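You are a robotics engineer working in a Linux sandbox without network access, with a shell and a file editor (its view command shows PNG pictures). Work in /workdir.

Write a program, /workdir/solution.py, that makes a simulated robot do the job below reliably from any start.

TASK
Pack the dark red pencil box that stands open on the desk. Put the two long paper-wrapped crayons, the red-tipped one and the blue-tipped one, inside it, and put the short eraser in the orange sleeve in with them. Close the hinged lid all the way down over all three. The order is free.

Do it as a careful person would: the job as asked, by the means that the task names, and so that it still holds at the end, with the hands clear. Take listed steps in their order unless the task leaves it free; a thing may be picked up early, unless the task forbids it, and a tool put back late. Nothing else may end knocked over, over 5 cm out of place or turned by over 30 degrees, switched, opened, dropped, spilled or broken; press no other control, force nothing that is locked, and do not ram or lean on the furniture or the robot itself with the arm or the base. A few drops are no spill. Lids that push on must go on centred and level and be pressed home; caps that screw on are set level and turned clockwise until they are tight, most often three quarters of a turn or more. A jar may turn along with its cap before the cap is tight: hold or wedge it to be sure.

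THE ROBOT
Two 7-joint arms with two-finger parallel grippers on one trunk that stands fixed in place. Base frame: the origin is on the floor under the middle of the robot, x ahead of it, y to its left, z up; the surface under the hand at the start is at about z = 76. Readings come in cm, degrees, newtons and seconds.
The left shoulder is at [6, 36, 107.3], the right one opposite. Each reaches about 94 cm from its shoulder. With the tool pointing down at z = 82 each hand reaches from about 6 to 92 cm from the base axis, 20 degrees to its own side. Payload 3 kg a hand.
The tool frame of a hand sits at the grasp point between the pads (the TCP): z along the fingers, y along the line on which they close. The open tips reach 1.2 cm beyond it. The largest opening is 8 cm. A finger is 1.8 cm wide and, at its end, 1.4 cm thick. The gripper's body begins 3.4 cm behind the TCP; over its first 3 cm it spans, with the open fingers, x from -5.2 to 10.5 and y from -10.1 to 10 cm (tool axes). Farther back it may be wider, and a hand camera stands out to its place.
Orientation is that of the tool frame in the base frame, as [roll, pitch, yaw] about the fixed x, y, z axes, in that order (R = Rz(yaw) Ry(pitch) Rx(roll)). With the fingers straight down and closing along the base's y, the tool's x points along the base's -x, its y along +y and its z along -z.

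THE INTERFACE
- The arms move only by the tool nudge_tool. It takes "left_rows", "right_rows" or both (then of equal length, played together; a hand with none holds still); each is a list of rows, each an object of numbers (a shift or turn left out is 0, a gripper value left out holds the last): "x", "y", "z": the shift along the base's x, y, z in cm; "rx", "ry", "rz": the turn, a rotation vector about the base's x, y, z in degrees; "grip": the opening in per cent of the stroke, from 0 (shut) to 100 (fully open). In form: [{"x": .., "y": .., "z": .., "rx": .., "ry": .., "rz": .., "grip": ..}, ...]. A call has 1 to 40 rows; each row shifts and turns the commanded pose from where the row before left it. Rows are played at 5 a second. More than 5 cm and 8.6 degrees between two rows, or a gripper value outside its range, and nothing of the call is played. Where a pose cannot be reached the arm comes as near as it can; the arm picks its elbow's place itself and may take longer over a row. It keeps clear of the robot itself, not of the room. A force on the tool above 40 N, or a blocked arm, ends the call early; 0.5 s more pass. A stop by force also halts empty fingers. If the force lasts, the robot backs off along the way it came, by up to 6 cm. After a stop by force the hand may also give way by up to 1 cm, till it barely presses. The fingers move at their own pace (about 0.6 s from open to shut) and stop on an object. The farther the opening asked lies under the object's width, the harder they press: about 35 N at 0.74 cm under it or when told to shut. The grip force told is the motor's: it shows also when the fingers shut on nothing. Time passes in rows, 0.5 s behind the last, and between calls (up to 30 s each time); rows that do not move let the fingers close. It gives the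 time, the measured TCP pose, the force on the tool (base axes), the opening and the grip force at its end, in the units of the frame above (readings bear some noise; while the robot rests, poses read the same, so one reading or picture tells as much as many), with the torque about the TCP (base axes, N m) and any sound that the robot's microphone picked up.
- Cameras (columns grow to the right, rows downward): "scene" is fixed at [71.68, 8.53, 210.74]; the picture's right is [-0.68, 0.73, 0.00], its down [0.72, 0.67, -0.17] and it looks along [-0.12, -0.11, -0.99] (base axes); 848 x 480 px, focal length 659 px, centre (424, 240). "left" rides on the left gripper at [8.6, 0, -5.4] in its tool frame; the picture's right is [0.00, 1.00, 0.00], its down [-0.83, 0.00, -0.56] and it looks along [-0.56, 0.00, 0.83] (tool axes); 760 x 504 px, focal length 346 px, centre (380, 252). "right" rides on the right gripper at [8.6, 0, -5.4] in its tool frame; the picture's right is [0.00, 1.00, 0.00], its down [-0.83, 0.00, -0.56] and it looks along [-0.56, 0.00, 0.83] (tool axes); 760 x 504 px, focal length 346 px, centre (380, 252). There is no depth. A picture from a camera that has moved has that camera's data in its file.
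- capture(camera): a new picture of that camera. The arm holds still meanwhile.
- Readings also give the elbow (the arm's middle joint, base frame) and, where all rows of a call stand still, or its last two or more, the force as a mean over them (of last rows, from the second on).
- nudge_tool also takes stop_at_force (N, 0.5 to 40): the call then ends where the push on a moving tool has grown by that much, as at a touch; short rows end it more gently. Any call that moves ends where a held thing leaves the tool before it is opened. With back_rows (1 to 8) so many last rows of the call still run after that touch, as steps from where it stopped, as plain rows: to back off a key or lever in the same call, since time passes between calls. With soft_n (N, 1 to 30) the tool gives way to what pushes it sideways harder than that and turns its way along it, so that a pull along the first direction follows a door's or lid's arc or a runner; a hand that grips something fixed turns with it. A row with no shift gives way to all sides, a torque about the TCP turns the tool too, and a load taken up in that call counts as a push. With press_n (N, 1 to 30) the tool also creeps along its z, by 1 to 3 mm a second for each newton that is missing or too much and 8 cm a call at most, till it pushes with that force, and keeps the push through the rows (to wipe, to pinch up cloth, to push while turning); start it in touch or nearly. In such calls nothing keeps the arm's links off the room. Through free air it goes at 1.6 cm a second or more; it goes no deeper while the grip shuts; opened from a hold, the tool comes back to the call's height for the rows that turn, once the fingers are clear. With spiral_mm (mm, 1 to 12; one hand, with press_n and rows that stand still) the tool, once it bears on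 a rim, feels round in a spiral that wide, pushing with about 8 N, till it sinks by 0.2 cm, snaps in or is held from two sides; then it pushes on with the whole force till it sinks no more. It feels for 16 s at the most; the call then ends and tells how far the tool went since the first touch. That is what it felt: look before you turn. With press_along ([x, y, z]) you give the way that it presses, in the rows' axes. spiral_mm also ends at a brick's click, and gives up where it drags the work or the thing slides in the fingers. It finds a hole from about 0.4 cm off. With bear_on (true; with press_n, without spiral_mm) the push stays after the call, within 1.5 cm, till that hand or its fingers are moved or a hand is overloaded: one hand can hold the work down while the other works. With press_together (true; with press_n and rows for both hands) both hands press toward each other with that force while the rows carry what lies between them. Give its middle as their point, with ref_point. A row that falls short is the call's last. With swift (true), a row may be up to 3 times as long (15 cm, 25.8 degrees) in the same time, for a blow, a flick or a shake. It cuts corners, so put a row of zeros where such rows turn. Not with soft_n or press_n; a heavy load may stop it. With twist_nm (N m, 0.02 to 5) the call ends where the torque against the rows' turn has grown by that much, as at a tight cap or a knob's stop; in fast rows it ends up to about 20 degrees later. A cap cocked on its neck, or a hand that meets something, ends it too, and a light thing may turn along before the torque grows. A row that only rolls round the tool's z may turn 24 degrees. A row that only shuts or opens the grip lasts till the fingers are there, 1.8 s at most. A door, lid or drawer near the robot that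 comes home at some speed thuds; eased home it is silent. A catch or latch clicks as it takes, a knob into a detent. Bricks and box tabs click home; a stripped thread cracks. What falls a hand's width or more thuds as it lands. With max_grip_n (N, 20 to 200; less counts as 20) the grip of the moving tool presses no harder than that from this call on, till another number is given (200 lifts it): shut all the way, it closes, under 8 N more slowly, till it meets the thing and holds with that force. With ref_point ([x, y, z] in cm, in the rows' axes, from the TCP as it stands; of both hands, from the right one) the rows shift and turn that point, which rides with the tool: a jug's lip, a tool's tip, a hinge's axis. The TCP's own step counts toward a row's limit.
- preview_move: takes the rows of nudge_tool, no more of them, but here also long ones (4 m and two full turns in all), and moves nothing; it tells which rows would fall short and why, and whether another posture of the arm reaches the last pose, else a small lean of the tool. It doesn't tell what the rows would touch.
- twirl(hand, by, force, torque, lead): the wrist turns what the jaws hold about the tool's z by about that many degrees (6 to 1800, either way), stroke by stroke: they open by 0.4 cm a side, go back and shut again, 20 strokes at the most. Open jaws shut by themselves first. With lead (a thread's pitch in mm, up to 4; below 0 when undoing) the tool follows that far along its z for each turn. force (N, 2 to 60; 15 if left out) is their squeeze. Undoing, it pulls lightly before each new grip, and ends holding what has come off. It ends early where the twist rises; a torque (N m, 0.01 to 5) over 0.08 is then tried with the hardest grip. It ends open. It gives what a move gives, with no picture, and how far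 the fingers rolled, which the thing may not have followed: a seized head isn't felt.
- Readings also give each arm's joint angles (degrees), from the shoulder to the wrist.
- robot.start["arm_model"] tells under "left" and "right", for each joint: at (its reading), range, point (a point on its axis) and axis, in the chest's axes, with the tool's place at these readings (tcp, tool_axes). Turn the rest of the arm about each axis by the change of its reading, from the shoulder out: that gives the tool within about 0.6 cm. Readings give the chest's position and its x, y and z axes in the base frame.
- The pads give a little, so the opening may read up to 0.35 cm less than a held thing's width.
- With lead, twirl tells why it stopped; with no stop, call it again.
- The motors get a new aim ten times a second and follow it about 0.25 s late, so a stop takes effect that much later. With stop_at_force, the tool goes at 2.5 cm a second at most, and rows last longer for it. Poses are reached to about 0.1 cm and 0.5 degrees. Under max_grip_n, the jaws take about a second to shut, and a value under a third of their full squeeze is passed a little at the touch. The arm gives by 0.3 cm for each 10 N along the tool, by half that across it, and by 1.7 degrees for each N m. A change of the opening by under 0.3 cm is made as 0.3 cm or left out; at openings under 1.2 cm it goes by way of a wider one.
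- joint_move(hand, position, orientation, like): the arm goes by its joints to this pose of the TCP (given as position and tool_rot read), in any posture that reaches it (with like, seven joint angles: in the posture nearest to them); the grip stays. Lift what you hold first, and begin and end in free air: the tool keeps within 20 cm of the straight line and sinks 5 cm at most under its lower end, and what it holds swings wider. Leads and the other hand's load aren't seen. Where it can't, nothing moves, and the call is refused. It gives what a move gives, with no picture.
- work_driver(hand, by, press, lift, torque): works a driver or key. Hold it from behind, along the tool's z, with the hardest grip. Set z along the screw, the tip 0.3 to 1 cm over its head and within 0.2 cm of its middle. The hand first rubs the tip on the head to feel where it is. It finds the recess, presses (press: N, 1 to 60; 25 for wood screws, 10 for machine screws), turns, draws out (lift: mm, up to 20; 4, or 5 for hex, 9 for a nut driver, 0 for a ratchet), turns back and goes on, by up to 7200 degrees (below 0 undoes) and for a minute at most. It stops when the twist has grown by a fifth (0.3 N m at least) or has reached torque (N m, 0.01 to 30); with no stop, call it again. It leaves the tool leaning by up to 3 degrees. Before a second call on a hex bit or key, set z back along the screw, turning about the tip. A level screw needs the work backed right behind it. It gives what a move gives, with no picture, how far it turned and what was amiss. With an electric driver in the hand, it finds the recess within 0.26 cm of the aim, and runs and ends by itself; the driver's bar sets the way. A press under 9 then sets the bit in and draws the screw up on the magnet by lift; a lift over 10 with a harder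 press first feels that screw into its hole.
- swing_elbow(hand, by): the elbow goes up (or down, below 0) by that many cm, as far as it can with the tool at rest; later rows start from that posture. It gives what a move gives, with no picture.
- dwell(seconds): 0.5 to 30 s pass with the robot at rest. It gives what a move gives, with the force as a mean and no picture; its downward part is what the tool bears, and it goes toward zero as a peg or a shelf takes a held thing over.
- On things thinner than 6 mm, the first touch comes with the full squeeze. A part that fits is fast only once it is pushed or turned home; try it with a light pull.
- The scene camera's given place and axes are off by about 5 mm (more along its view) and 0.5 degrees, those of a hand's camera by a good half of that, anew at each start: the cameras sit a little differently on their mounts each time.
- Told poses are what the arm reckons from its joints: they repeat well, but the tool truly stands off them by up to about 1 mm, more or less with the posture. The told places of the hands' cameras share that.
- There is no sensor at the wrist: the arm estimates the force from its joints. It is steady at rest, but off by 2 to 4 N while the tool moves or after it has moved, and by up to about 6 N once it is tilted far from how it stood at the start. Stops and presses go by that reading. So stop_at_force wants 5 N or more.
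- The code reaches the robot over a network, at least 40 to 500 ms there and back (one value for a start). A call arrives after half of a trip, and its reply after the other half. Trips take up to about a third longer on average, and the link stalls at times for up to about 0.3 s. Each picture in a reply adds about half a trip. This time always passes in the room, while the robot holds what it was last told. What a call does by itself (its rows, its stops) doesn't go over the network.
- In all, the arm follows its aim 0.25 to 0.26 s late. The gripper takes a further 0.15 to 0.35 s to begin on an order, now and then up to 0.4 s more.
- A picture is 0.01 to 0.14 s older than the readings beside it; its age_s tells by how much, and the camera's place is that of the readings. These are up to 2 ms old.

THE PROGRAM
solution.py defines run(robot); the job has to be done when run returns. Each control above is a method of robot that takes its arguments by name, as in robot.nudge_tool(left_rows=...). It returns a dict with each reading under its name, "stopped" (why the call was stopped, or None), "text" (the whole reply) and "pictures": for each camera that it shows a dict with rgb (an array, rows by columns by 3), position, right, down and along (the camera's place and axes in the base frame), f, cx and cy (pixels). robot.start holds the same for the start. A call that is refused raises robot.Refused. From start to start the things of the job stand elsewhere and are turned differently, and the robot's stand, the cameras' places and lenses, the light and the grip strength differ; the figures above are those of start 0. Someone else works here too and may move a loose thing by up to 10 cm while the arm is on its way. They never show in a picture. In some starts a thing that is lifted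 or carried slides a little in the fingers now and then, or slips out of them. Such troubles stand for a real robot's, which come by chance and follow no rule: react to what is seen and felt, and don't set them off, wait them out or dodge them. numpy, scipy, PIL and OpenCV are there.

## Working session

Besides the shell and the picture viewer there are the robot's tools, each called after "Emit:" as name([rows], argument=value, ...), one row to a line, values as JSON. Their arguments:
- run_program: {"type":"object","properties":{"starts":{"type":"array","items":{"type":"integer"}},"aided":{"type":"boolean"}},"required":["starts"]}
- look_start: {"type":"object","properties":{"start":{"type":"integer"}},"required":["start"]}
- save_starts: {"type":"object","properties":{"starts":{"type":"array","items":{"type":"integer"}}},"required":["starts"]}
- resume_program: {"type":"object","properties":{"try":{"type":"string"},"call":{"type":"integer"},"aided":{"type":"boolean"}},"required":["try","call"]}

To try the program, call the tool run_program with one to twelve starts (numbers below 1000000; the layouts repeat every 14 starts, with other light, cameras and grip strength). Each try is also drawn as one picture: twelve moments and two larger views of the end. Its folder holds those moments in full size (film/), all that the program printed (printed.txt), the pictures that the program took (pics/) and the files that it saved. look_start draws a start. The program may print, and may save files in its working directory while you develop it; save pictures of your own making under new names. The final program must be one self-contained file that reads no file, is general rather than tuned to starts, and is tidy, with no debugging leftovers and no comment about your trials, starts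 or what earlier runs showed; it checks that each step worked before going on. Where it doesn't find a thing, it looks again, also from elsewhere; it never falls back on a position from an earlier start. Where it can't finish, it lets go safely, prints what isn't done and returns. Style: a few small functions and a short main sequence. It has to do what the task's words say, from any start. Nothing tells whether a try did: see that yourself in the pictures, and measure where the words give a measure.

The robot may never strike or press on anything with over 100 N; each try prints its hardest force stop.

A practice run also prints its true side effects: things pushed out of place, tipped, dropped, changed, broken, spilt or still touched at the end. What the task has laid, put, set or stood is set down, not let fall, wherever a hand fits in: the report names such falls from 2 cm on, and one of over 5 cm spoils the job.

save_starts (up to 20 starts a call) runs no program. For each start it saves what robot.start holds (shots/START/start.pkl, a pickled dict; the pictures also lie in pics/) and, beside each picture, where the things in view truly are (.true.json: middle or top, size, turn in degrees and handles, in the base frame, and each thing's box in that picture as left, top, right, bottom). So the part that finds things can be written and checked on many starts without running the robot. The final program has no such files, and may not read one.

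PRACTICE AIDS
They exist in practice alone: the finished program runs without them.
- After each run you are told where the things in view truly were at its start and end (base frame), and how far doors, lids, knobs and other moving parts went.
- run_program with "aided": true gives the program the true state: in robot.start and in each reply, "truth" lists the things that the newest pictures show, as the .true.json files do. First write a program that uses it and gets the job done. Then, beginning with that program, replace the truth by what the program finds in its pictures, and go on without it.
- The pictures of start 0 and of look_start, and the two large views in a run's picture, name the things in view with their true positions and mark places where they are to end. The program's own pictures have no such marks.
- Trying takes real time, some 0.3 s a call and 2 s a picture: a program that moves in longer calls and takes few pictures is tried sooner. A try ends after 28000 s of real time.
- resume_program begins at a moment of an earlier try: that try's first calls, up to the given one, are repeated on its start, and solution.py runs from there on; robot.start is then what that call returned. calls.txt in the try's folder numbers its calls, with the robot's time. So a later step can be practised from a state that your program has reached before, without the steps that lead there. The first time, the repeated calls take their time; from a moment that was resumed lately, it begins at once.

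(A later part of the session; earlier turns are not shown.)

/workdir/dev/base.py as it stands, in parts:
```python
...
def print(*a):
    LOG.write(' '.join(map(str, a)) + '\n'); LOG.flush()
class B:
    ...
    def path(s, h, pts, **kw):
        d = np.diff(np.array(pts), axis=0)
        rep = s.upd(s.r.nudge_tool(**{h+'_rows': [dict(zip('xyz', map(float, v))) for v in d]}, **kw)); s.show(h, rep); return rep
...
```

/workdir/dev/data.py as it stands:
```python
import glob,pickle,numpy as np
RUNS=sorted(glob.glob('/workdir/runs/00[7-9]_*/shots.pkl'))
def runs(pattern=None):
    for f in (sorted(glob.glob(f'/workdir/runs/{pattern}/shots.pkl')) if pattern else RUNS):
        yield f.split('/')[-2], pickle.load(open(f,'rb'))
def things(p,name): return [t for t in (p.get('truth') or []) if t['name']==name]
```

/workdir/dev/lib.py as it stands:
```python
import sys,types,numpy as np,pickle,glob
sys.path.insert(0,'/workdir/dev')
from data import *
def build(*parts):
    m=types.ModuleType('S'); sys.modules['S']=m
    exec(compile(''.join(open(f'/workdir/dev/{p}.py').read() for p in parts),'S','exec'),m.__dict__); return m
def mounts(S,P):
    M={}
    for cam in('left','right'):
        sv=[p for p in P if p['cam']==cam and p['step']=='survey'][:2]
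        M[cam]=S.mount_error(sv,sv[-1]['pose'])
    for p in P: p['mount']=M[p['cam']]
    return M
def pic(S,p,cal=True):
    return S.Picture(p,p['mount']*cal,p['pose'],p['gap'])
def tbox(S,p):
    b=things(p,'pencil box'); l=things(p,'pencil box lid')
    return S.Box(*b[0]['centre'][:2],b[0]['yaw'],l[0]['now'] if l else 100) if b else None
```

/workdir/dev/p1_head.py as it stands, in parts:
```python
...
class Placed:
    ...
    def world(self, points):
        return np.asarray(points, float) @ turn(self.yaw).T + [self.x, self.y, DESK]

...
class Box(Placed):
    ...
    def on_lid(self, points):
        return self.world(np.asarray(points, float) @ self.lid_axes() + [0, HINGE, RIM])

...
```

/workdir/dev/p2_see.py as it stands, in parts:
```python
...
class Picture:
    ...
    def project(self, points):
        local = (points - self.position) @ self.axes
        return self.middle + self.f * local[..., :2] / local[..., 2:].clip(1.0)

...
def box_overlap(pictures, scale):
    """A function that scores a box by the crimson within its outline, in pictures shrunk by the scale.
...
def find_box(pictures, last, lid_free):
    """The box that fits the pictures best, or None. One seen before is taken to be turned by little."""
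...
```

```bash
cd /workdir; cat > /tmp/a.py <<'E'
import sys; sys.path.insert(0,'/workdir/dev')
from lib import *; import cv2
S=build('p1_head','p2_see')
rows=[]
for run,i in (('008_start6',6),('009_start7',8)):
    P=dict(runs(run))[run]; mounts(S,P); p=P[i]; q=pic(S,p); tb=tbox(S,p); b=S.find_box([q],tb,False)
    im=p['rgb'][...,::-1].copy(); m=(np.dstack([q.maps[...,0]*.3,q.maps[...,0]*.3,q.maps[...,1]])*255).astype(np.uint8).copy()
    for bb,c in((tb,(0,255,0)),(b,(255,255,0))):
        for part in(bb.world(S.TRAY)[:24],bb.on_lid(S.LID)[:24]):
            for t in(im,m): cv2.polylines(t,[q.project(part).astype(np.int32)],True,c,1)
    f=S.box_overlap([q],2); print(f(S.astuple(tb)),f(S.astuple(b)))
    rows.append(np.hstack([im,m]))
cv2.imwrite('pics/sheet.png',np.vstack(rows))
E
python3 /tmp/a.py
```

```text
42883.1 44969.293
31589.293 33453.582
```

View /workdir/pics/sheet.png

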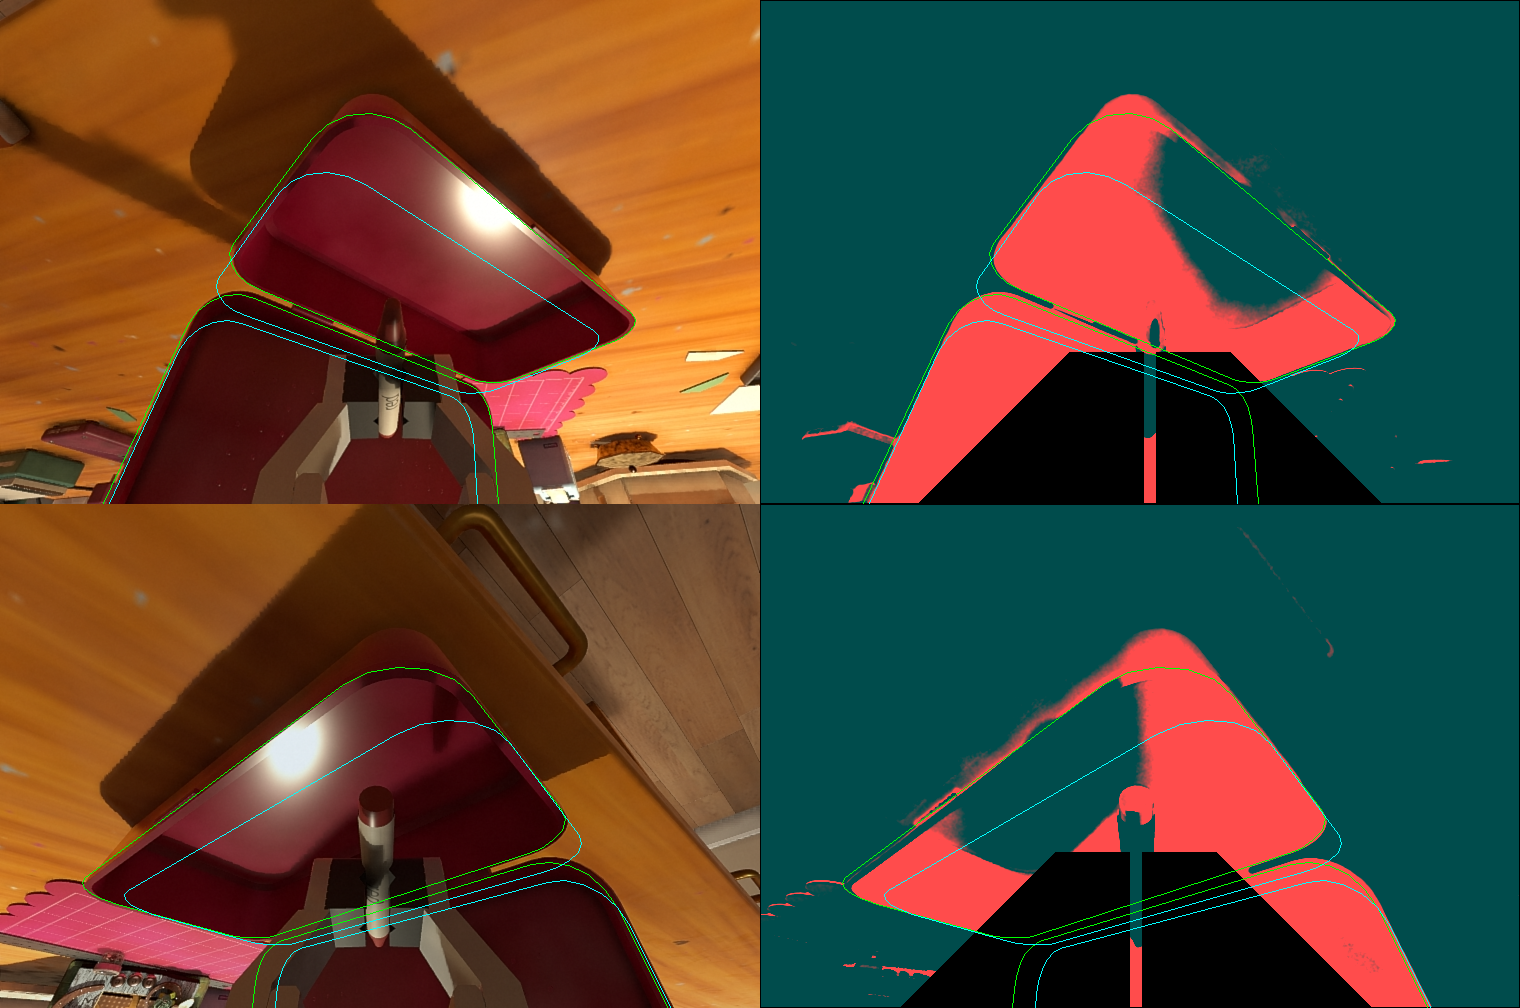

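```bash
cd /workdir; ls dev runs; cat dev/p1_head.py
```

```text
dev:
base.py
crops.py
data.py
e1.py
e2.py
e3.py
e4.py
e5.py
lib.py
p1_head.py
p2_see.py
p2_truth.py
p3_plan.py
p4_act.py
p9_log.py
sheet.py
t_box.py
t_item.py
t_item2.py
t_plan.py
vis.py

runs:
002_start0
003_start0
004_start0
005_start0
006_start11
006_start12
007_start0
008_start1
008_start2
008_start3
008_start4
008_start5
008_start6
009_start10
009_start11
009_start12
009_start13
009_start16
009_start7
009_start8
009_start9
"""Pack two crayons and an eraser into the open pencil box and shut its lid.

Lengths are in cm and angles in degrees. A hand pose is [x, y, z, yaw, lean]: yaw is the way
the hand's camera faces, and lean tips the hand's body back toward the camera's side.
"""
from dataclasses import astuple, dataclass, replace
from itertools import product

import cv2
import numpy as np
from scipy import ndimage, optimize
from scipy.spatial.distance import cdist
from scipy.spatial.transform import Rotation

DESK = 76.0                      # height of the desk top
TRAVEL = DESK + 22.0             # a hand at this height passes over the open lid
SIDE = {"left": 1, "right": -1}
UP = np.array([0.0, 0.0, 1.0, 0.0, 0.0])

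# The box, in its own frame: x along it, y toward the hinge, z up from the desk.
HALF_LENGTH, HALF_WIDTH, CORNER = 10.15, 5.25, 2.2
RIM, FLOOR, WALL, TAPER = 3.4, 0.3, 0.2, 0.1
HINGE, LID_DEPTH, LID_OPEN = 5.55, 1.85, 100.0
LID_HALF_SHUT = 52.0             # from here on, a push on the lid pins the box to the desk

NAMES = ("red crayon", "blue crayon", "eraser")
CRAYON, ERASER, ERASER_ON_EDGE = (9.2, 0.8, 0.8), (6.2, 2.2, 1.2), (6.2, 1.2, 2.2)


class Setback(Exception):
    """A step did not work out; the scene has to be looked at again."""


# ---------------------------------------------------------------- geometry

def heading(yaw):
    return np.stack([np.cos(np.radians(yaw)), np.sin(np.radians(yaw)), 0 * yaw], -1)


def turn(yaw):
    return np.column_stack([heading(yaw), heading(yaw + 90), [0, 0, 1]])


def wrap(angle, about=0.0):
    return (angle - about + 180) % 360 - 180 + about


def grid(*axes):
    return np.stack(np.meshgrid(*axes, indexing="ij"), -1).reshape(-1, len(axes)).astype(float)


def rounded_rectangle(x, y, half_x, half_y, radius):
    """Signed distance from the outline of a rectangle with round corners."""
    qx, qy = np.abs(x) - half_x + radius, np.abs(y) - half_y + radius
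    return np.hypot(qx.clip(0), qy.clip(0)) + np.maximum(qx, qy).clip(None, 0) - radius


def prism(across, along):
    """Signed distance from a prism, given those from its outline and from its end faces."""
    return np.hypot(across.clip(0), along.clip(0)) + np.maximum(across, along).clip(None, 0)


@dataclass(frozen=True)
class Placed:
    x: float
    y: float
    yaw: float

    def world(self, points):
        return np.asarray(points, float) @ turn(self.yaw).T + [self.x, self.y, DESK]

    def local(self, points):
        return (np.asarray(points, float) - [self.x, self.y, DESK]) @ turn(self.yaw)

    def shift_from(self, other):
        """How far a point near either end lies from where it lies on the other."""
        ends = grid((-4, 4), (0,), (0,))
        return np.linalg.norm(self.world(ends) - other.world(ends), axis=1).max()


@dataclass(frozen=True)
class Item(Placed):
    """A crayon or the eraser; yaw points to the crayon's tip or the eraser's bare end."""
    name: str
    size: tuple

    def distance(self, points):
        length, width, height = self.size
        x, y, z = np.moveaxis(self.local(points), -1, 0)
        return prism(rounded_rectangle(x, y, length / 2, width / 2, 0.1), z - height - FLOOR)


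@dataclass(frozen=True)
class Box(Placed):
    lid: float = LID_OPEN

    def lid_axes(self):
        """Rows: along the hinge, from the hinge to the lid's front, out of the lid's top."""
        c, s = np.cos(np.radians(self.lid)), np.sin(np.radians(self.lid))
        return np.array([[1, 0, 0], [0, -c, s], [0, s, c]])

    def on_lid(self, points):
        return self.world(np.asarray(points, float) @ self.lid_axes() + [0, HINGE, RIM])

    def wall_distance(self, points):
        x, y, z = np.moveaxis(self.local(points), -1, 0)
        inset = TAPER * (RIM - z).clip(0) + WALL / 2
        outline = rounded_rectangle(x, y, HALF_LENGTH, HALF_WIDTH, CORNER) + inset
        return prism(np.abs(outline) - WALL / 2, z - RIM)

    def lid_distance(self, points):
        x, r, n = np.moveaxis((self.local(points) - [0, HINGE, RIM]) @ self.lid_axes().T, -1, 0)
        shell = prism(rounded_rectangle(x, r - HINGE, HALF_LENGTH, HALF_WIDTH, CORNER),
                      np.abs(n - LID_DEPTH / 2) - LID_DEPTH / 2)
        tab = prism(rounded_rectangle(x, r - HINGE - HALF_WIDTH - 0.2, 1.6, 0.2, 0.1), np.abs(n) - 1.0)
        return np.minimum(shell, tab)

    def distance(self, points):
        return np.minimum(self.wall_distance(points), self.lid_distance(points))

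    def holds(self, item):
        half = item.size[0] / 2
        x, y, _ = self.local(item.world(grid((-half, half), (0,), (0,)))).T
        return bool((rounded_rectangle(x, y, HALF_LENGTH, HALF_WIDTH, CORNER) < 0.2).all())


# ---------------------------------------------------------------- the hands

def tool_axes(poses):
    """Rotation matrices (columns: the tool's axes) of one pose or an array of poses."""
    yaw, lean = np.radians(np.moveaxis(np.asarray(poses, float)[..., 3:], -1, 0))
    ahead = np.stack([np.cos(yaw), np.sin(yaw), 0 * yaw], -1)
    z = ahead * np.sin(lean)[..., None] - np.cos(lean)[..., None] * [0, 0, 1]
    y = np.stack([-np.sin(yaw), np.cos(yaw), 0 * yaw], -1)
    return np.stack([np.cross(y, z), y, z], -1)


def on_tool(poses, points):
    """Points of the tool frame in the base frame, for one pose or an array of poses."""
    poses = np.asarray(poses, float)
    return points @ np.swapaxes(tool_axes(poses), -1, -2) + poses[..., None, :3]


def backed_off(pose, by):
    """The pose drawn back along the fingers."""
    return pose - by * np.r_[tool_axes(pose)[:, 2], 0, 0]


def finger_points(gap):
    profile = ((1.2, 1.4), (0.3, 1.45), (-0.6, 1.5), (-1.2, 1.85), (-1.8, 2.25), (-2.5, 2.6))
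    return np.vstack([grid((-0.95, 0, 0.95), (-gap / 2 - thick, -gap / 2, gap / 2, gap / 2 + thick), (z,))
                      for z, thick in profile])


BODY_POINTS = np.vstack(
    [grid((-half, half), np.linspace(-10.2, 10.2, 13), (z,))
     for z, half in ((-3.4, 1.7), (-5, 2.1), (-7.5, 2.7), (-10, 3.1))]
    + [grid((-5.2,), (-1.7, 0, 1.7), (-4.4, -6.3, -8.1))]
    + [grid((x,), (-1.4, 1.4), (z,)) for x, z in ((9.3, -4.7), (11, -7), (7.5, -6.1), (5.5, -8))]
    + [grid((-4.5, 4.5), (-2, 2), (-11, -14)), grid((-3, 3), (-9.3, -6, 6, 9.3), (-11.5, -15))])
ELBOW_RADIUS = 7.0               # of the joint housing and the forearm behind the wrist


class Rig:
    """The robot with its latest readings."""

    def __init__(self, robot):
        self.robot, self.now = robot, dict(robot.start)
        chest, axes = np.array(self.now["chest position"]), np.array(self.now["chest axes"])
        self.shoulder = {hand: chest + self.now["arm_model"][hand]["point"][0] @ axes for hand in SIDE}

    def call(self, control, **arguments):
        reply = getattr(self.robot, control)(**arguments)
        self.now.update(reply)
        return reply

    def gap(self, hand):
        return self.now[f"{hand}_finger_gap"]

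    def rotation(self, hand):
        return Rotation.from_euler("xyz", self.now[f"{hand}_tool_rot"], degrees=True).as_matrix()

    def bearing(self, hand, poses):
        out = np.asarray(poses)[..., :2] - self.shoulder[hand][:2]
        return np.degrees(np.arctan2(out[..., 1], out[..., 0]))

    def pose(self, hand):
        """The measured pose, its yaw unwound to match the wrist joint."""
        position, axes = self.now[f"{hand}_position"], self.rotation(hand)
        wrist = self.now[f"{hand}_joint angles"][6]
        yaw = wrap(np.degrees(np.arctan2(-axes[0, 1], axes[1, 1])),
                   self.bearing(hand, position) + SIDE[hand] * wrist)
        return np.r_[position, yaw, np.degrees(np.arctan2(axes[:, 2] @ heading(yaw), -axes[2, 2]))]

    def unwound(self, hand, poses):
        """The poses with their yaw on the turn that the wrist joint allows, and the turn left to its stops."""
        poses = np.array(poses, float)
        low, high = self.now["arm_model"][hand]["range"][6]
        middle = self.bearing(hand, poses) + SIDE[hand] * (low + high) / 2
        poses[..., 3] = wrap(poses[..., 3], middle)
        return poses, (high - low) / 2 - np.abs(poses[..., 3] - middle)

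    def forearm(self, hand, poses):
        """Rough places of the joint housing behind the wrist and of two points up the forearm."""
        axis = tool_axes(poses)[..., 2]
        wrist = np.asarray(poses)[..., :3] - 20.7 * axis
        inward = self.shoulder[hand] - wrist
        inward -= axis * (inward * axis).sum(-1, keepdims=True)
        housing = wrist + 8.8 * inward / np.linalg.norm(inward, axis=-1, keepdims=True)
        toward = self.shoulder[hand] + [0, 0, 30] - housing
        return np.stack([housing + share * toward for share in (0, 0.18, 0.36)], -2)

    def ease(self, hand, poses):
        """Rough comfort of poses: 0 at the end of the arm's reach or the wrist's turn, 1 well within both."""
        spare = 71.0 - np.linalg.norm(self.forearm(hand, poses)[..., 0, :] - self.shoulder[hand], axis=-1)
        return np.minimum(spare / 4, (self.unwound(hand, poses)[1] - 6) / 20).clip(None, 1)

    def rows(self, hand, poses):
        """Rows that lead from the measured pose through the given ones."""
        places = np.vstack([self.now[f"{hand}_position"], np.asarray(poses)[:, :3]])
        axes = Rotation.from_matrix(np.concatenate([[self.rotation(hand)], tool_axes(poses)]))
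        steps = np.hstack([np.diff(places, axis=0), (axes[1:] * axes[:-1].inv()).as_rotvec(degrees=True)])
        return [dict(zip(("x", "y", "z", "rx", "ry", "rz"), step.tolist())) for step in steps]

    def reaches(self, hand, path):
        poses = stepped([self.pose(hand), *path], 30, 45)
        return "fall short" not in self.robot.preview_move(**{f"{hand}_rows": self.rows(hand, poses)})["text"]

    def move(self, paths, step=4.0, gap=None, **options):
        """Lead each hand through its poses, by so many cm a row; tell why it stopped early, if it did."""
        rows = {hand: self.rows(hand, stepped([self.pose(hand), *path], step, 7)) for hand, path in paths.items()}
        count = max(map(len, rows.values()))
        for hand in rows:
            rows[hand] += [{"z": 0.0}] * (count - len(rows[hand]))
            if gap is not None:
                rows[hand][0]["grip"] = gap / 8 * 100
        for first in range(0, count, 40):
            part = {f"{hand}_rows": rows[hand][first:first + 40] for hand in rows}
            stopped = self.call("nudge_tool", **part, **options)["stopped"]
            if stopped:
                return stopped
        return None

    def go(self, hand, *path, **options):
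        """A move through free air that has to arrive."""
        stopped = self.move({hand: path}, **options)
        if not stopped and np.linalg.norm(self.pose(hand)[:3] - path[-1][:3]) > 0.3:
            stopped = self.move({hand: path[-1:]}, step=1.0)
        if stopped or np.linalg.norm(self.pose(hand)[:3] - path[-1][:3]) > 0.8:
            raise Setback(f"the {hand} hand did not get where it was sent ({stopped})")

    def feel(self, hand, pose, step=0.15):
        """Creep toward a pose until something is touched; tell whether it was."""
        return bool(self.move({hand: [pose]}, step=step, stop_at_force=6))

    def grip(self, hand, gap):
        rows = [{"grip": gap / 8 * 100}] + [{"z": 0.0}] * 3
        self.call("nudge_tool", **{f"{hand}_rows": rows}, max_grip_n=25)

    def press(self, hand, force, **options):
        rows = [{"z": 0.0}] * 8
        return self.call("nudge_tool", **{f"{hand}_rows": rows}, press_n=force, press_along=[0, 0, -1], **options)


def stepped(path, shift, swing):
    """The poses after a path's first, cut into steps of at most so many cm and degrees."""
    poses = []
    for a, b in zip(path, path[1:]):
        count = int(np.ceil(max(np.linalg.norm((b - a)[:3]) / shift, np.linalg.norm((b - a)[3:]) / swing, 1)))
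        poses += list(np.linspace(a, b, count + 1)[1:])
    return np.array(poses)


def at_height(pose, z):
    return np.r_[pose[:2], z, pose[3:]]
```

```bash
cd /workdir; cat dev/p2_see.py
```

```text
# ---------------------------------------------------------------- seeing

def ramp(values, zero, one):
    return ((values - zero) / (one - zero)).clip(0, 1)


def climb(score, start, steps, rounds):
    """The nearest peak (value, place) of a function, by steps along its axes that halve each round."""
    best, value = np.array(start, float), score(start)
    for steps in np.outer(0.5 ** np.arange(rounds), steps):
        moves = [move for move in np.vstack([np.diag(steps), -np.diag(steps)]) if move.any()]
        for _ in range(12):
            before = value
            for move in moves:
                tried = score(best + move)
                if tried > value:
                    best, value = best + move, tried
            if value == before:
                break
    return value, best


def camera_axes(shot):
    return np.column_stack([shot["right"], shot["down"], shot["along"]])


def mount_error(shots, pose):
    """How far a hand's camera sits off its stated place, in its own axes, by where the open pads show."""
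    light = np.log(np.max([cv2.GaussianBlur(np.float32(shot["rgb"][..., 0]), (0, 0), 1) for shot in shots], 0) + 20)
    shot = shots[-1]
    edges = np.vstack([grid((0.8,), (-4.8, -4.5, -4.2, 4.2, 4.5, 4.8), (1.1,)),
                       grid((-0.9, -0.7, -0.5), (-4.0, 4.0), (1.1,))])
    outward = np.array([(0, -2)] * 6 + [(2, 0), (-2, 0)] * 3)
    shifts = grid(*[np.arange(-0.8, 0.81, 0.04)] * 3)
    local = (on_tool(pose, edges) - shot["position"]) @ camera_axes(shot) - shifts[:, None]
    pixels = [shot["cx"], shot["cy"]] + shot["f"] * local[..., :2] / local[..., 2:]
    outside, inside = (light[tuple((pixels + side * outward).astype(int).T[::-1])] for side in (1, -1))
    contrast = (outside - inside).clip(None, 1).mean(0) - 0.1 * (shifts ** 2).sum(1)
    return np.average(shifts, axis=0, weights=np.exp((contrast - contrast.max()) / 0.01))


SEEN, CRIMSON, PALE, BLUE, RED, ORANGE, BARE, GREEN, LIGHT = range(9)


class Picture:
    """A hand camera's picture as maps of the colours that matter, told by ratios so that shadows do not."""

    def __init__(self, shot, mount, pose, gap):
        self.axes, self.f, self.middle = camera_axes(shot), shot["f"], np.array([shot["cx"], shot["cy"]])
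        self.position = shot["position"] + self.axes @ mount
        light, green, blue = np.moveaxis(cv2.GaussianBlur(np.float32(shot["rgb"]), (0, 0), 0.7) + 2, -1, 0)
        green, blue = green / light, blue / light
        yellow = green - blue

        (left, top), (right, _) = self.project(on_tool(pose, grid((0.8,), (-gap / 2, gap / 2), (1.1,))))
        rows, columns = np.indices(light.shape)
        outward = np.maximum(left - columns, columns - right)
        seen = (rows < top - 6) | (outward < -4 - 2.5 * gap) | (outward > 75 + rows - top)

        crimson = ramp(green + blue, 0.74, 0.62) * ramp(yellow, 0.26, 0.14)
        pale = ramp(np.minimum(blue, green - 0.15), 0.3, 0.6) * ramp(yellow, 0.0, 0.08) * ramp(light, 25, 45)
        blue_wax = ramp(yellow, 0.12, -0.02) * ramp(green, 0.6, 0.72) * ramp(light, 190, 150)
        red_wax = ramp(yellow, 0.3, 0.18) * ramp(green, 0.72, 0.58)
        orange = ramp(yellow, 0.14, 0.22) * ramp(blue, 0.55, 0.4)
        maps = [seen, crimson, pale, blue_wax, red_wax, orange, orange * ramp(light, 60, 90), green, np.log(light)]
        self.maps = np.float32(np.dstack(maps) * seen[..., None])
        self.maps[[0, -1]] = self.maps[:, [0, -1]] = 0

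    def project(self, points):
        local = (points - self.position) @ self.axes
        return self.middle + self.f * local[..., :2] / local[..., 2:].clip(1.0)

    def at(self, points):
        """The maps' values where these points show; all zero for points that do not."""
        pixels = self.project(points).clip(0, np.array(self.maps.shape[1::-1]) - 1).astype(int)
        return self.maps[pixels[..., 1], pixels[..., 0]]


def outline(*rings):
    """Points round the box's outline, for rings given by how far they are drawn in and their height."""
    angles = np.radians((np.arange(0, 360, 90)[:, None] + np.linspace(0, 90, 6)).ravel())
    corners = np.repeat([[1, 1], [-1, 1], [-1, -1], [1, -1]], 6, axis=0) * [HALF_LENGTH - CORNER, HALF_WIDTH - CORNER]
    arcs = np.column_stack([np.cos(angles), np.sin(angles)])
    return np.vstack([np.column_stack([corners + (CORNER - inset) * arcs, 0 * angles + z]) for inset, z in rings])


TRAY = outline((0, RIM), (0.35, 0.4), (0.7, 0))
LID = outline((0, 0), (0.2, 1.3), (0.7, LID_DEPTH)) + [0, HINGE, 0]


def box_overlap(pictures, scale):
    """A function that scores a box by the crimson within its outline, in pictures shrunk by the scale.

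    The outer walls may mirror the desk, so only within the rims does a lack of crimson count much.
    """
    small = [cv2.resize(p.maps[..., :2], None, fx=1 / scale, fy=1 / scale, interpolation=cv2.INTER_AREA) for p in pictures]
    gains = [(m[..., CRIMSON] - 0.1 * m[..., SEEN], 0.6 * (m[..., CRIMSON] - m[..., SEEN])) for m in small]

    def score(values):
        box = Box(*values[:3], np.clip(values[3], 0, LID_OPEN))
        parts, total = (box.world(TRAY), box.on_lid(LID)), 0.0
        for picture, (whole, within_rims) in zip(pictures, gains):
            pixels = [np.int32((picture.project(part) / scale - 0.5).clip(-2000, 2000) * 64) for part in parts]
            for gain, count in ((whole, None), (within_rims, 24)):
                mask = np.zeros(gain.shape, np.uint8)
                for part in pixels:
                    cv2.fillConvexPoly(mask, cv2.convexHull(part[:count]), 255, cv2.LINE_AA, 6)
                total += np.vdot(mask, gain) * scale ** 2 / 255
        return total
    return score


def find_box(pictures, last, lid_free):
    """The box that fits the pictures best, or None. One seen before is taken to be turned by little."""
    rough, fine = box_overlap(pictures, 8), box_overlap(pictures, 2)
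    spots = grid(np.arange(36, 90, 3.0), np.arange(-48, 49, 3.0), (DESK + 2,))
    shown = sum(picture.at(spots) for picture in pictures)
    spots = spots[shown[:, CRIMSON] > 0.4 * shown[:, SEEN]]
    yaws, lid = (np.arange(0, 360, 20), LID_OPEN) if last is None else (last.yaw + np.arange(-40, 41, 20), last.lid)
    guesses = sorted(((x, y, yaw, lid) for (x, y, _), yaw in product(spots, yaws)), key=rough)[-5:]
    if not guesses:
        return None
    guesses += [astuple(last)] if last else []
    guess = max((climb(rough, guess, (1.2, 1.2, 8, 16 * lid_free), 3) for guess in guesses), key=lambda peak: peak[0])[1]
    x, y, yaw, lid = climb(fine, guess, (0.4, 0.4, 2, 4 * lid_free), 4)[1]
    return Box(x, y, yaw, np.clip(lid, 0, LID_OPEN))


class Probe:
    """Reads a picture at points that are given in the frames of many places (x, y, yaw) at once."""

    def __init__(self, picture, places):
        self.picture, self.places = picture, np.atleast_2d(places)

    def values(self, xs, ys, z):
        x, y = grid(xs, ys).T[..., None]
        middles = self.places[:, None] * [1, 1, 0] + [0, 0, DESK + z]
        return self.picture.at(middles + x * heading(self.places[:, 2:]) + y * heading(self.places[:, 2:] + 90))

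    def mean(self, *where):
        """The maps' means over the points; points that are hidden lower them once they are many."""
        values = self.values(*where)
        return values.sum(1).T / values[..., SEEN].sum(1).clip(0.7 * values.shape[1])


def wrapper_likeness(probe, _):
    """How well a crayon's paper wrapper, centred on each place, matches: about 1 at best."""
    along = np.linspace(-3.45, 3.45, 9)
    ends = probe.mean((-3.85, 3.85), (0,), 0.6)
    paper = probe.mean(along, (-0.2, 0.2), 0.65)[PALE] - probe.mean(along, (-0.7, 0.7), 0.45)[PALE] - 0.3 * ends[PALE]
    return paper * (0.6 + 0.4 * (ends[RED] + ends[BLUE]).clip(0, 1))


def eraser_likeness(probe, size):
    """How well the eraser, with the middle of its bare end on each place, matches: about 1 at best."""
    half, height = size[1] / 2, size[2]
    bare, sleeved, across = (-0.85, 0, 0.85), np.linspace(-4.75, -1.3, 5), (0.2 - half, 0, half - 0.2)
    rubber, sleeve = probe.mean(bare, across, height), probe.mean(sleeved, across, height)
    sides, end = (np.minimum(probe.mean(*where, 0), probe.mean(*where, height))[PALE]
                  for where in ((bare, (-half - 0.3, half + 0.3)), ((1.35,), across)))
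    white = (rubber[PALE] - 0.6 * sides - 0.3 * end - 0.5 * sleeve[PALE]).clip(0)
    lit = ramp(rubber[LIGHT] / rubber[SEEN].clip(0.1) - sleeve[LIGHT] / sleeve[SEEN].clip(0.1), -0.9, -0.4)
    edges = []
    for xs, ys, x_step, y_step in ((sleeved, (-half,), 0, -0.25), (sleeved, (half,), 0, 0.25), ((-5.1,), across, -0.25, 0)):
        inside, outside = (probe.values(np.add(xs, way * x_step), np.add(ys, way * y_step), height) for way in (-1, 1))
        step = np.abs(inside - outside)[..., [GREEN, LIGHT]] @ [10, 2] * inside[..., SEEN] * outside[..., SEEN]
        edges.append(step.clip(0, 1).mean(1))
    hue = ramp(sleeve[GREEN] / sleeve[SEEN].clip(0.1), 0.62, 0.48)
    return white * lit * sleeve[ORANGE] * (0.1 + 0.35 * np.mean(edges, 0) + 0.35 * np.min(edges, 0) + 0.2 * hue)


def best_places(picture, likeness, size, area, yaws):
    """The best matches (likeness, place) about the pale spots of an area (x, y, reach)."""
    xs, ys = (middle + np.arange(-area[2], area[2], 0.3) for middle in area[:2])
    spots = grid(xs, ys, (DESK + size[2],))
    pale = ndimage.uniform_filter(picture.at(spots)[:, PALE].reshape(len(xs), -1), round(size[1] / 0.45))
    spots = spots[(pale - ndimage.uniform_filter(pale, 17) > 0.25).ravel() & within_reach(spots)]
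    places = np.column_stack([np.repeat(spots[:, :2], len(yaws), 0), np.tile(yaws, len(spots))])
    scores, found = likeness(Probe(picture, places), size), []
    while len(found) < 4 and scores.max(initial=0) > 0.2:
        place = places[scores.argmax()]
        for step in (0.25, 0.12, 0.06):
            near = place + grid(*[np.arange(-2, 3) * step] * 3) * [1, 1, 20]
            fits = likeness(Probe(picture, near), size)
            place = np.average(near, axis=0, weights=np.exp((fits - fits.max()) / 0.015))
        along, across, _ = Placed(*place).local(places).T
        scores[scores.argmax()] = 0
        scores[(np.abs(along) < size[0] / 2) & (np.abs(across) < size[1] / 2 + 0.2)] = 0
        found.append((fits.max(), place))
    return found


def within_reach(points):
    return (points[:, 0] > 34) & (points[:, 0] < 87) & (np.abs(points[:, 1]) < 64)


def sightings(picture, area):
    """What looks like a crayon or the eraser in an area (x, y, reach), as pairs of likeness and item."""
    found = []
    for score, place in best_places(picture, wrapper_likeness, CRAYON, area, np.arange(0, 180, 7.5)):
        probe = Probe(picture, [place, place + [0, 0, 180]])
        near, far, beside = (probe.mean(xs, ys, 0.4) for xs, ys in (
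            ((3.9, 4.2, 4.5), (-0.1, 0.1)), ((4.6, 4.85, 5.1), (-0.1, 0.1)), ((4.6, 5.1), (-0.8, 0.8))))
        name, wax = ("blue crayon", BLUE) if near[BLUE].max() > 0.3 else ("red crayon", RED)
        x, y, yaw = probe.places[np.argmax(far[wax] - 0.5 * beside[wax] - 0.4 * far[SEEN])]
        found.append((score * ramp(near[wax].max(), -0.3, 0.5), Item(*(x, y) + 0.6 * heading(yaw)[:2], yaw, name, CRAYON)))
    for size, trust in ((ERASER, 1.0), (ERASER_ON_EDGE, 0.8)):
        for score, (x, y, yaw) in best_places(picture, eraser_likeness, size, area, np.arange(0, 360, 15)):
            found.append((score * trust, Item(*(x, y) - 2.0 * heading(yaw)[:2], yaw, "eraser", size)))
    return found
```

```bash
cd /workdir; cat dev/p3_plan.py
```

```text
# ---------------------------------------------------------------- planning

@dataclass(frozen=True)
class Hold:
    """How a hand holds an item: its lean, and how far ahead of the fingers the item's middle lies."""
    name: str
    lean: float
    ahead: float

    @property
    def height(self):
        """Of the TCP over the surface, when the fingertips just touch that."""
        return 1.2 * np.cos(np.radians(self.lean)) + 0.9 * np.sin(np.radians(self.lean))

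    @property
    def release_gap(self):
        return SIZES[self.name][1] + 0.9

    def poses(self, middles, yaws, surface):
        """Hand poses that have the item's middle at these places."""
        xy = middles[:, :2] - self.ahead * np.column_stack([np.cos(np.radians(yaws)), np.sin(np.radians(yaws))])
        return np.column_stack([xy, 0 * yaws + surface + self.height + 0.12, yaws, 0 * yaws + self.lean])

    def item_points(self):
        """Points over the held item's underside, in the tool frame."""
        length, width, _ = SIZES[self.name]
        points = grid(np.linspace(-length / 2, length / 2, 11) + self.ahead,
                      np.linspace(-width / 2, width / 2, 4), (0.3 - self.height,))
        return points @ tool_axes([0, 0, 0, 0, self.lean])


def room(rig, scene, hand, poses, points, name):
    """Least distance of the tool's points and the forearm from the box and the other items, for each pose."""
    places = on_tool(poses, points)
    others = [item for item in scene.items.values() if item.name != name]
    gaps = [thing.distance(places).min(-1) for thing in (scene.box, *others)]
    return np.min(gaps + [scene.box.lid_distance(rig.forearm(hand, poses)).min(-1) - ELBOW_RADIUS], axis=0)


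def places_in_box(rig, scene, hand, hold):
    """Scored poses that lay the held item on the box's floor, best first.

    The hand is twice as wide as the box, so it goes in nearly lengthwise with its camera away
    from the lid, and a crayon comes to lie aslant.
    """
    box = scene.box
    x, y, slant = grid(np.arange(-6.5, 7, 1.0), (-1.4, -0.7, -0.3, 0, 0.3), np.arange(-48, 49, 8)).T
    poses = hold.poses(box.world(np.column_stack([x, y, 0 * x])), box.yaw + 90 + slant, DESK + FLOOR)
    poses, ease = rig.unwound(hand, poses)[0], rig.ease(hand, poses)
    points = np.vstack([BODY_POINTS, finger_points(hold.release_gap), hold.item_points()])
    gap = room(rig, scene, hand, poses, points, hold.name)
    score = 3 * gap.clip(None, 0.9) + 0.1 * gap.clip(None, 1.5) + 0.6 * ease + 0.03 * np.abs(x)
    return [(score[i], poses[i]) for i in np.argsort(-score) if gap[i] > 0.15 and ease[i] > 0]


def places_on_desk(rig, scene, hand, hold):
    """Scored poses that lay the held item on bare desk where both hands get at it, best first."""
    x, y, yaws = grid(np.arange(44, 70, 3.0), np.arange(-24, 25, 3.0), np.arange(0, 360, 45)).T
    bare = np.array([scene.is_bare(*place) for place in zip(x, y)])
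    if not bare.any():
        return []
    poses = hold.poses(np.column_stack([x, y])[bare], yaws[bare], DESK)
    poses, ease = rig.unwound(hand, poses)[0], np.min([rig.ease(h, poses) for h in SIDE], axis=0)
    points = np.vstack([BODY_POINTS, finger_points(4.0), hold.item_points()])
    gap = room(rig, scene, hand, poses, points, hold.name)
    gap = np.minimum(gap, room(rig, scene, hand, poses + 8 * UP, points, hold.name))
    score = 0.3 * gap.clip(None, 4) + ease - 0.03 * np.abs(poses[:, 1])
    return [(score[i], poses[i]) for i in np.argsort(-score) if gap[i] > 1.5 and ease[i] > 0]


def opening(name, skew):
    """Finger gap for coming down over an item that lies askew between the fingers."""
    return (SIZES[name][1] + 1.9 * np.sin(np.radians(abs(skew)))) / np.cos(np.radians(skew)) + 1.8


def grasps(rig, scene, item):
    """Scored ways (score, hand, hold, pose, finger gap) to come down on an item along the fingers."""
    found = []
    reach = SIZES[item.name][0] / 2
    for hand, lean, ahead, flip, skew in product(
            SIDE, (0, 12, 22), (0.0, 0.7, 1.4, 2.1), (0, 180), (0, -15, 15, -30, 30)):
        hold, gap = Hold(item.name, lean, ahead), opening(item.name, skew)
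        pose = hold.poses(np.array([[item.x, item.y]]), np.array([item.yaw + flip]), DESK)[0]
        pose = rig.unwound(hand, pose + [0, 0, 0, skew, 0])[0]
        way = np.array([backed_off(pose, by) for by in (0, 2.5, 5, 8, 11, 14, 17)])
        ease = rig.ease(hand, way).min()
        if ease <= 0:
            continue
        points = np.vstack([BODY_POINTS, finger_points(gap)])
        free = min(room(rig, scene, hand, way, points, item.name).min(),
                   scene.clutter_distance(on_tool(way, points)).min())
        if free > 0.1:
            score = (2.5 * min(free, 1.2) + 0.3 * min(free, 3) + 0.6 * ease
                     - 0.015 * lean - 0.02 * abs(skew) - 0.6 * ahead / reach + 0.01 * SIDE[hand] * item.y)
            found.append((score, hand, hold, pose, gap))
    return found


def choose_grasp(rig, scene, item, hand_in_use=None):
    """The best grasp after which the item can be laid in the box or, failing that, where it is easier to get at."""
    options = grasps(rig, scene, item)
    for places in (places_in_box, places_on_desk):
        targets = {key: places(rig, scene, *key)[:1] for key in {option[1:3] for option in options}}
        ranked = [(score + targets[hand, hold][0][0] + 0.5 * (hand == hand_in_use), hand, hold, pose, gap)
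                  for score, hand, hold, pose, gap in options if targets[hand, hold]]
        for _, hand, hold, pose, gap in sorted(ranked, key=lambda option: -option[0])[:12]:
            target, hover = targets[hand, hold][0][1], hover_over(pose)
            if rig.reaches(hand, [hover, pose, hover, at_height(target, TRAVEL), target]):
                return hand, hold, pose, gap, places
    raise Setback(f"no hand gets at the {item.name}")


def hover_over(pose):
    """Where the way down to a pose, along the fingers, leaves the travelling height."""
    return backed_off(pose, (TRAVEL - pose[2]) / np.cos(np.radians(pose[4])))


def carrying_path(rig, scene, hand, hold, target):
    """Poses that lift the held item and bring it over its target, no higher than need be."""
    start = rig.pose(hand)
    points = np.vstack([BODY_POINTS, finger_points(hold.release_gap), hold.item_points()])
    for z in (DESK + 10, DESK + 14, DESK + 18, TRAVEL):
        path = [backed_off(start, max(z - start[2], 0) / np.cos(np.radians(start[4]))), at_height(target, z)]
        way = stepped(path, 1.5, 6)
        if (room(rig, scene, hand, way, points, hold.name).min() > 1.5
                and scene.clutter_distance(on_tool(way, points)).min() > 2):
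            break
    return path


def lid_stroke(box, x, yaw, lean, angles, radii):
    """Poses that keep the shut fingertips against the lid's top while it turns through these angles."""
    axes = tool_axes([0, 0, 0, yaw, lean])
    poses = []
    for angle, radius in zip(angles, radii):
        lid = replace(box, lid=angle)
        normal = turn(box.yaw) @ lid.lid_axes()[2]
        stand_off = np.abs(normal @ axes[:, :2]) @ [0.9, 1.4]
        poses.append(np.r_[lid.on_lid([x, radius, LID_DEPTH + stand_off]) - 1.2 * axes[:, 2], yaw, lean])
    return np.array(poses)


def strokes(rig, box, hand, places, leans, angles, radii):
    """Scored strokes with which a hand can turn the lid without its body meeting the box."""
    found = []
    for x, yaw, lean in product(places, box.yaw + np.arange(0, 360, 30), leans):
        poses = lid_stroke(box, x, yaw, lean, angles, radii)
        poses[:, 3] = rig.unwound(hand, poses[0])[0][3]
        ease = rig.ease(hand, np.vstack([poses, at_height(poses[0], TRAVEL)])).min()
        gap = min(replace(box, lid=min(angle, box.lid)).distance(on_tool(pose, BODY_POINTS)).min()
                  for angle, pose in zip(angles, poses))
        if ease > 0 and gap > 1.0:
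            across = abs(np.cos(np.radians(yaw - box.yaw)))
            found.append((ease - 0.02 * abs(x) - 0.2 * across, poses))
    return found


def rim_holds(rig, box, hand):
    """Scored poses with shut fingertips on the rim near a front corner, clear of the closing lid."""
    found = []
    points = np.vstack([BODY_POINTS, finger_points(0)])
    spots = ((10.05, -2.5), (9.4, -4.5), (6.5, -5.15))
    for end, (x, y), yaw, lean in product((-1, 1), spots, box.yaw + np.arange(0, 360, 15), (0, 20)):
        pose = backed_off(np.r_[box.world([end * x, y, RIM]), yaw, lean], 1.2)
        pose = rig.unwound(hand, pose)[0]
        ease = rig.ease(hand, [pose, at_height(pose, TRAVEL)]).min()
        gap = min(replace(box, lid=angle).lid_distance(on_tool(pose, points)).min()
                  for angle in np.linspace(LID_HALF_SHUT - 3, box.lid, 8))
        if ease > 0 and gap > 0.7:
            found.append((ease + 0.5 * min(gap, 1.5), pose))
    return found


def arm_spheres(rig, hand, poses):
    """Middles and radii of spheres that cover a hand and its forearm at all of these poses."""
    shape = np.array([[0, y, -6.7, 4.3] for y in (-7.5, -2.5, 2.5, 7.5)] + [[0, y, -13, 4] for y in (-6, 6)]
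                     + [[0, 0, z, 5.5] for z in (-15, -22, -27)] + [[-4, 0, -6.3, 2.7], [9.3, 0, -6.6, 2.5], [0, 0, -1, 3]])
    middles = np.concatenate([on_tool(poses, shape[:, :3]), rig.forearm(hand, poses)], axis=1)
    return middles.reshape(-1, 3), np.tile(np.r_[shape[:, 3], [ELBOW_RADIUS] * 3], len(poses))


def choose_hold_and_stroke(rig, box):
    """One hand's hold on the rim and the other's stroke to half shut the lid, with the arms well apart."""
    angles = np.linspace(box.lid + 10, LID_HALF_SHUT, 10)
    options = []
    for holder, pusher in (("left", "right"), ("right", "left")):
        pushes = [(score, poses, arm_spheres(rig, pusher, np.vstack([poses[::3], poses[0] + 7 * UP])))
                  for score, poses in strokes(rig, box, pusher, (-7, -3.5, 0, 3.5, 7), (0, 20), angles, [8.8] * 10)]
        for hold_score, pose in rim_holds(rig, box, holder):
            middles, radii = arm_spheres(rig, holder, np.array([pose + z * UP for z in (0, 6, 12)]))
            for push_score, poses, (others, other_radii) in pushes:
                apart = (cdist(middles, others) - radii[:, None] - other_radii).min()
                if apart > 1:
                    options.append((hold_score + push_score + 0.4 * min(apart, 6), holder, pose, pusher, poses))
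    for _, holder, pose, pusher, poses in sorted(options, key=lambda option: -option[0])[:40]:
        if (rig.reaches(holder, [at_height(pose, TRAVEL), pose])
                and rig.reaches(pusher, [at_height(poses[0], TRAVEL), *poses])):
            return holder, pose, pusher, poses
    raise Setback("the hands cannot both get at the box")


def choose_last_stroke(rig, box):
    """A hand and its stroke from the half-shut lid down to the catch."""
    angles = np.linspace(box.lid + 10, 5, 12)
    options = [(score, hand, poses) for hand in SIDE
               for score, poses in strokes(rig, box, hand, (0,), (0,), angles, np.linspace(9.4, 8.9, 12))]
    for _, hand, poses in sorted(options, key=lambda option: -option[0])[:12]:
        if rig.reaches(hand, [at_height(poses[0], TRAVEL), *poses]):
            return hand, poses
    raise Setback("no hand gets at the lid")
```

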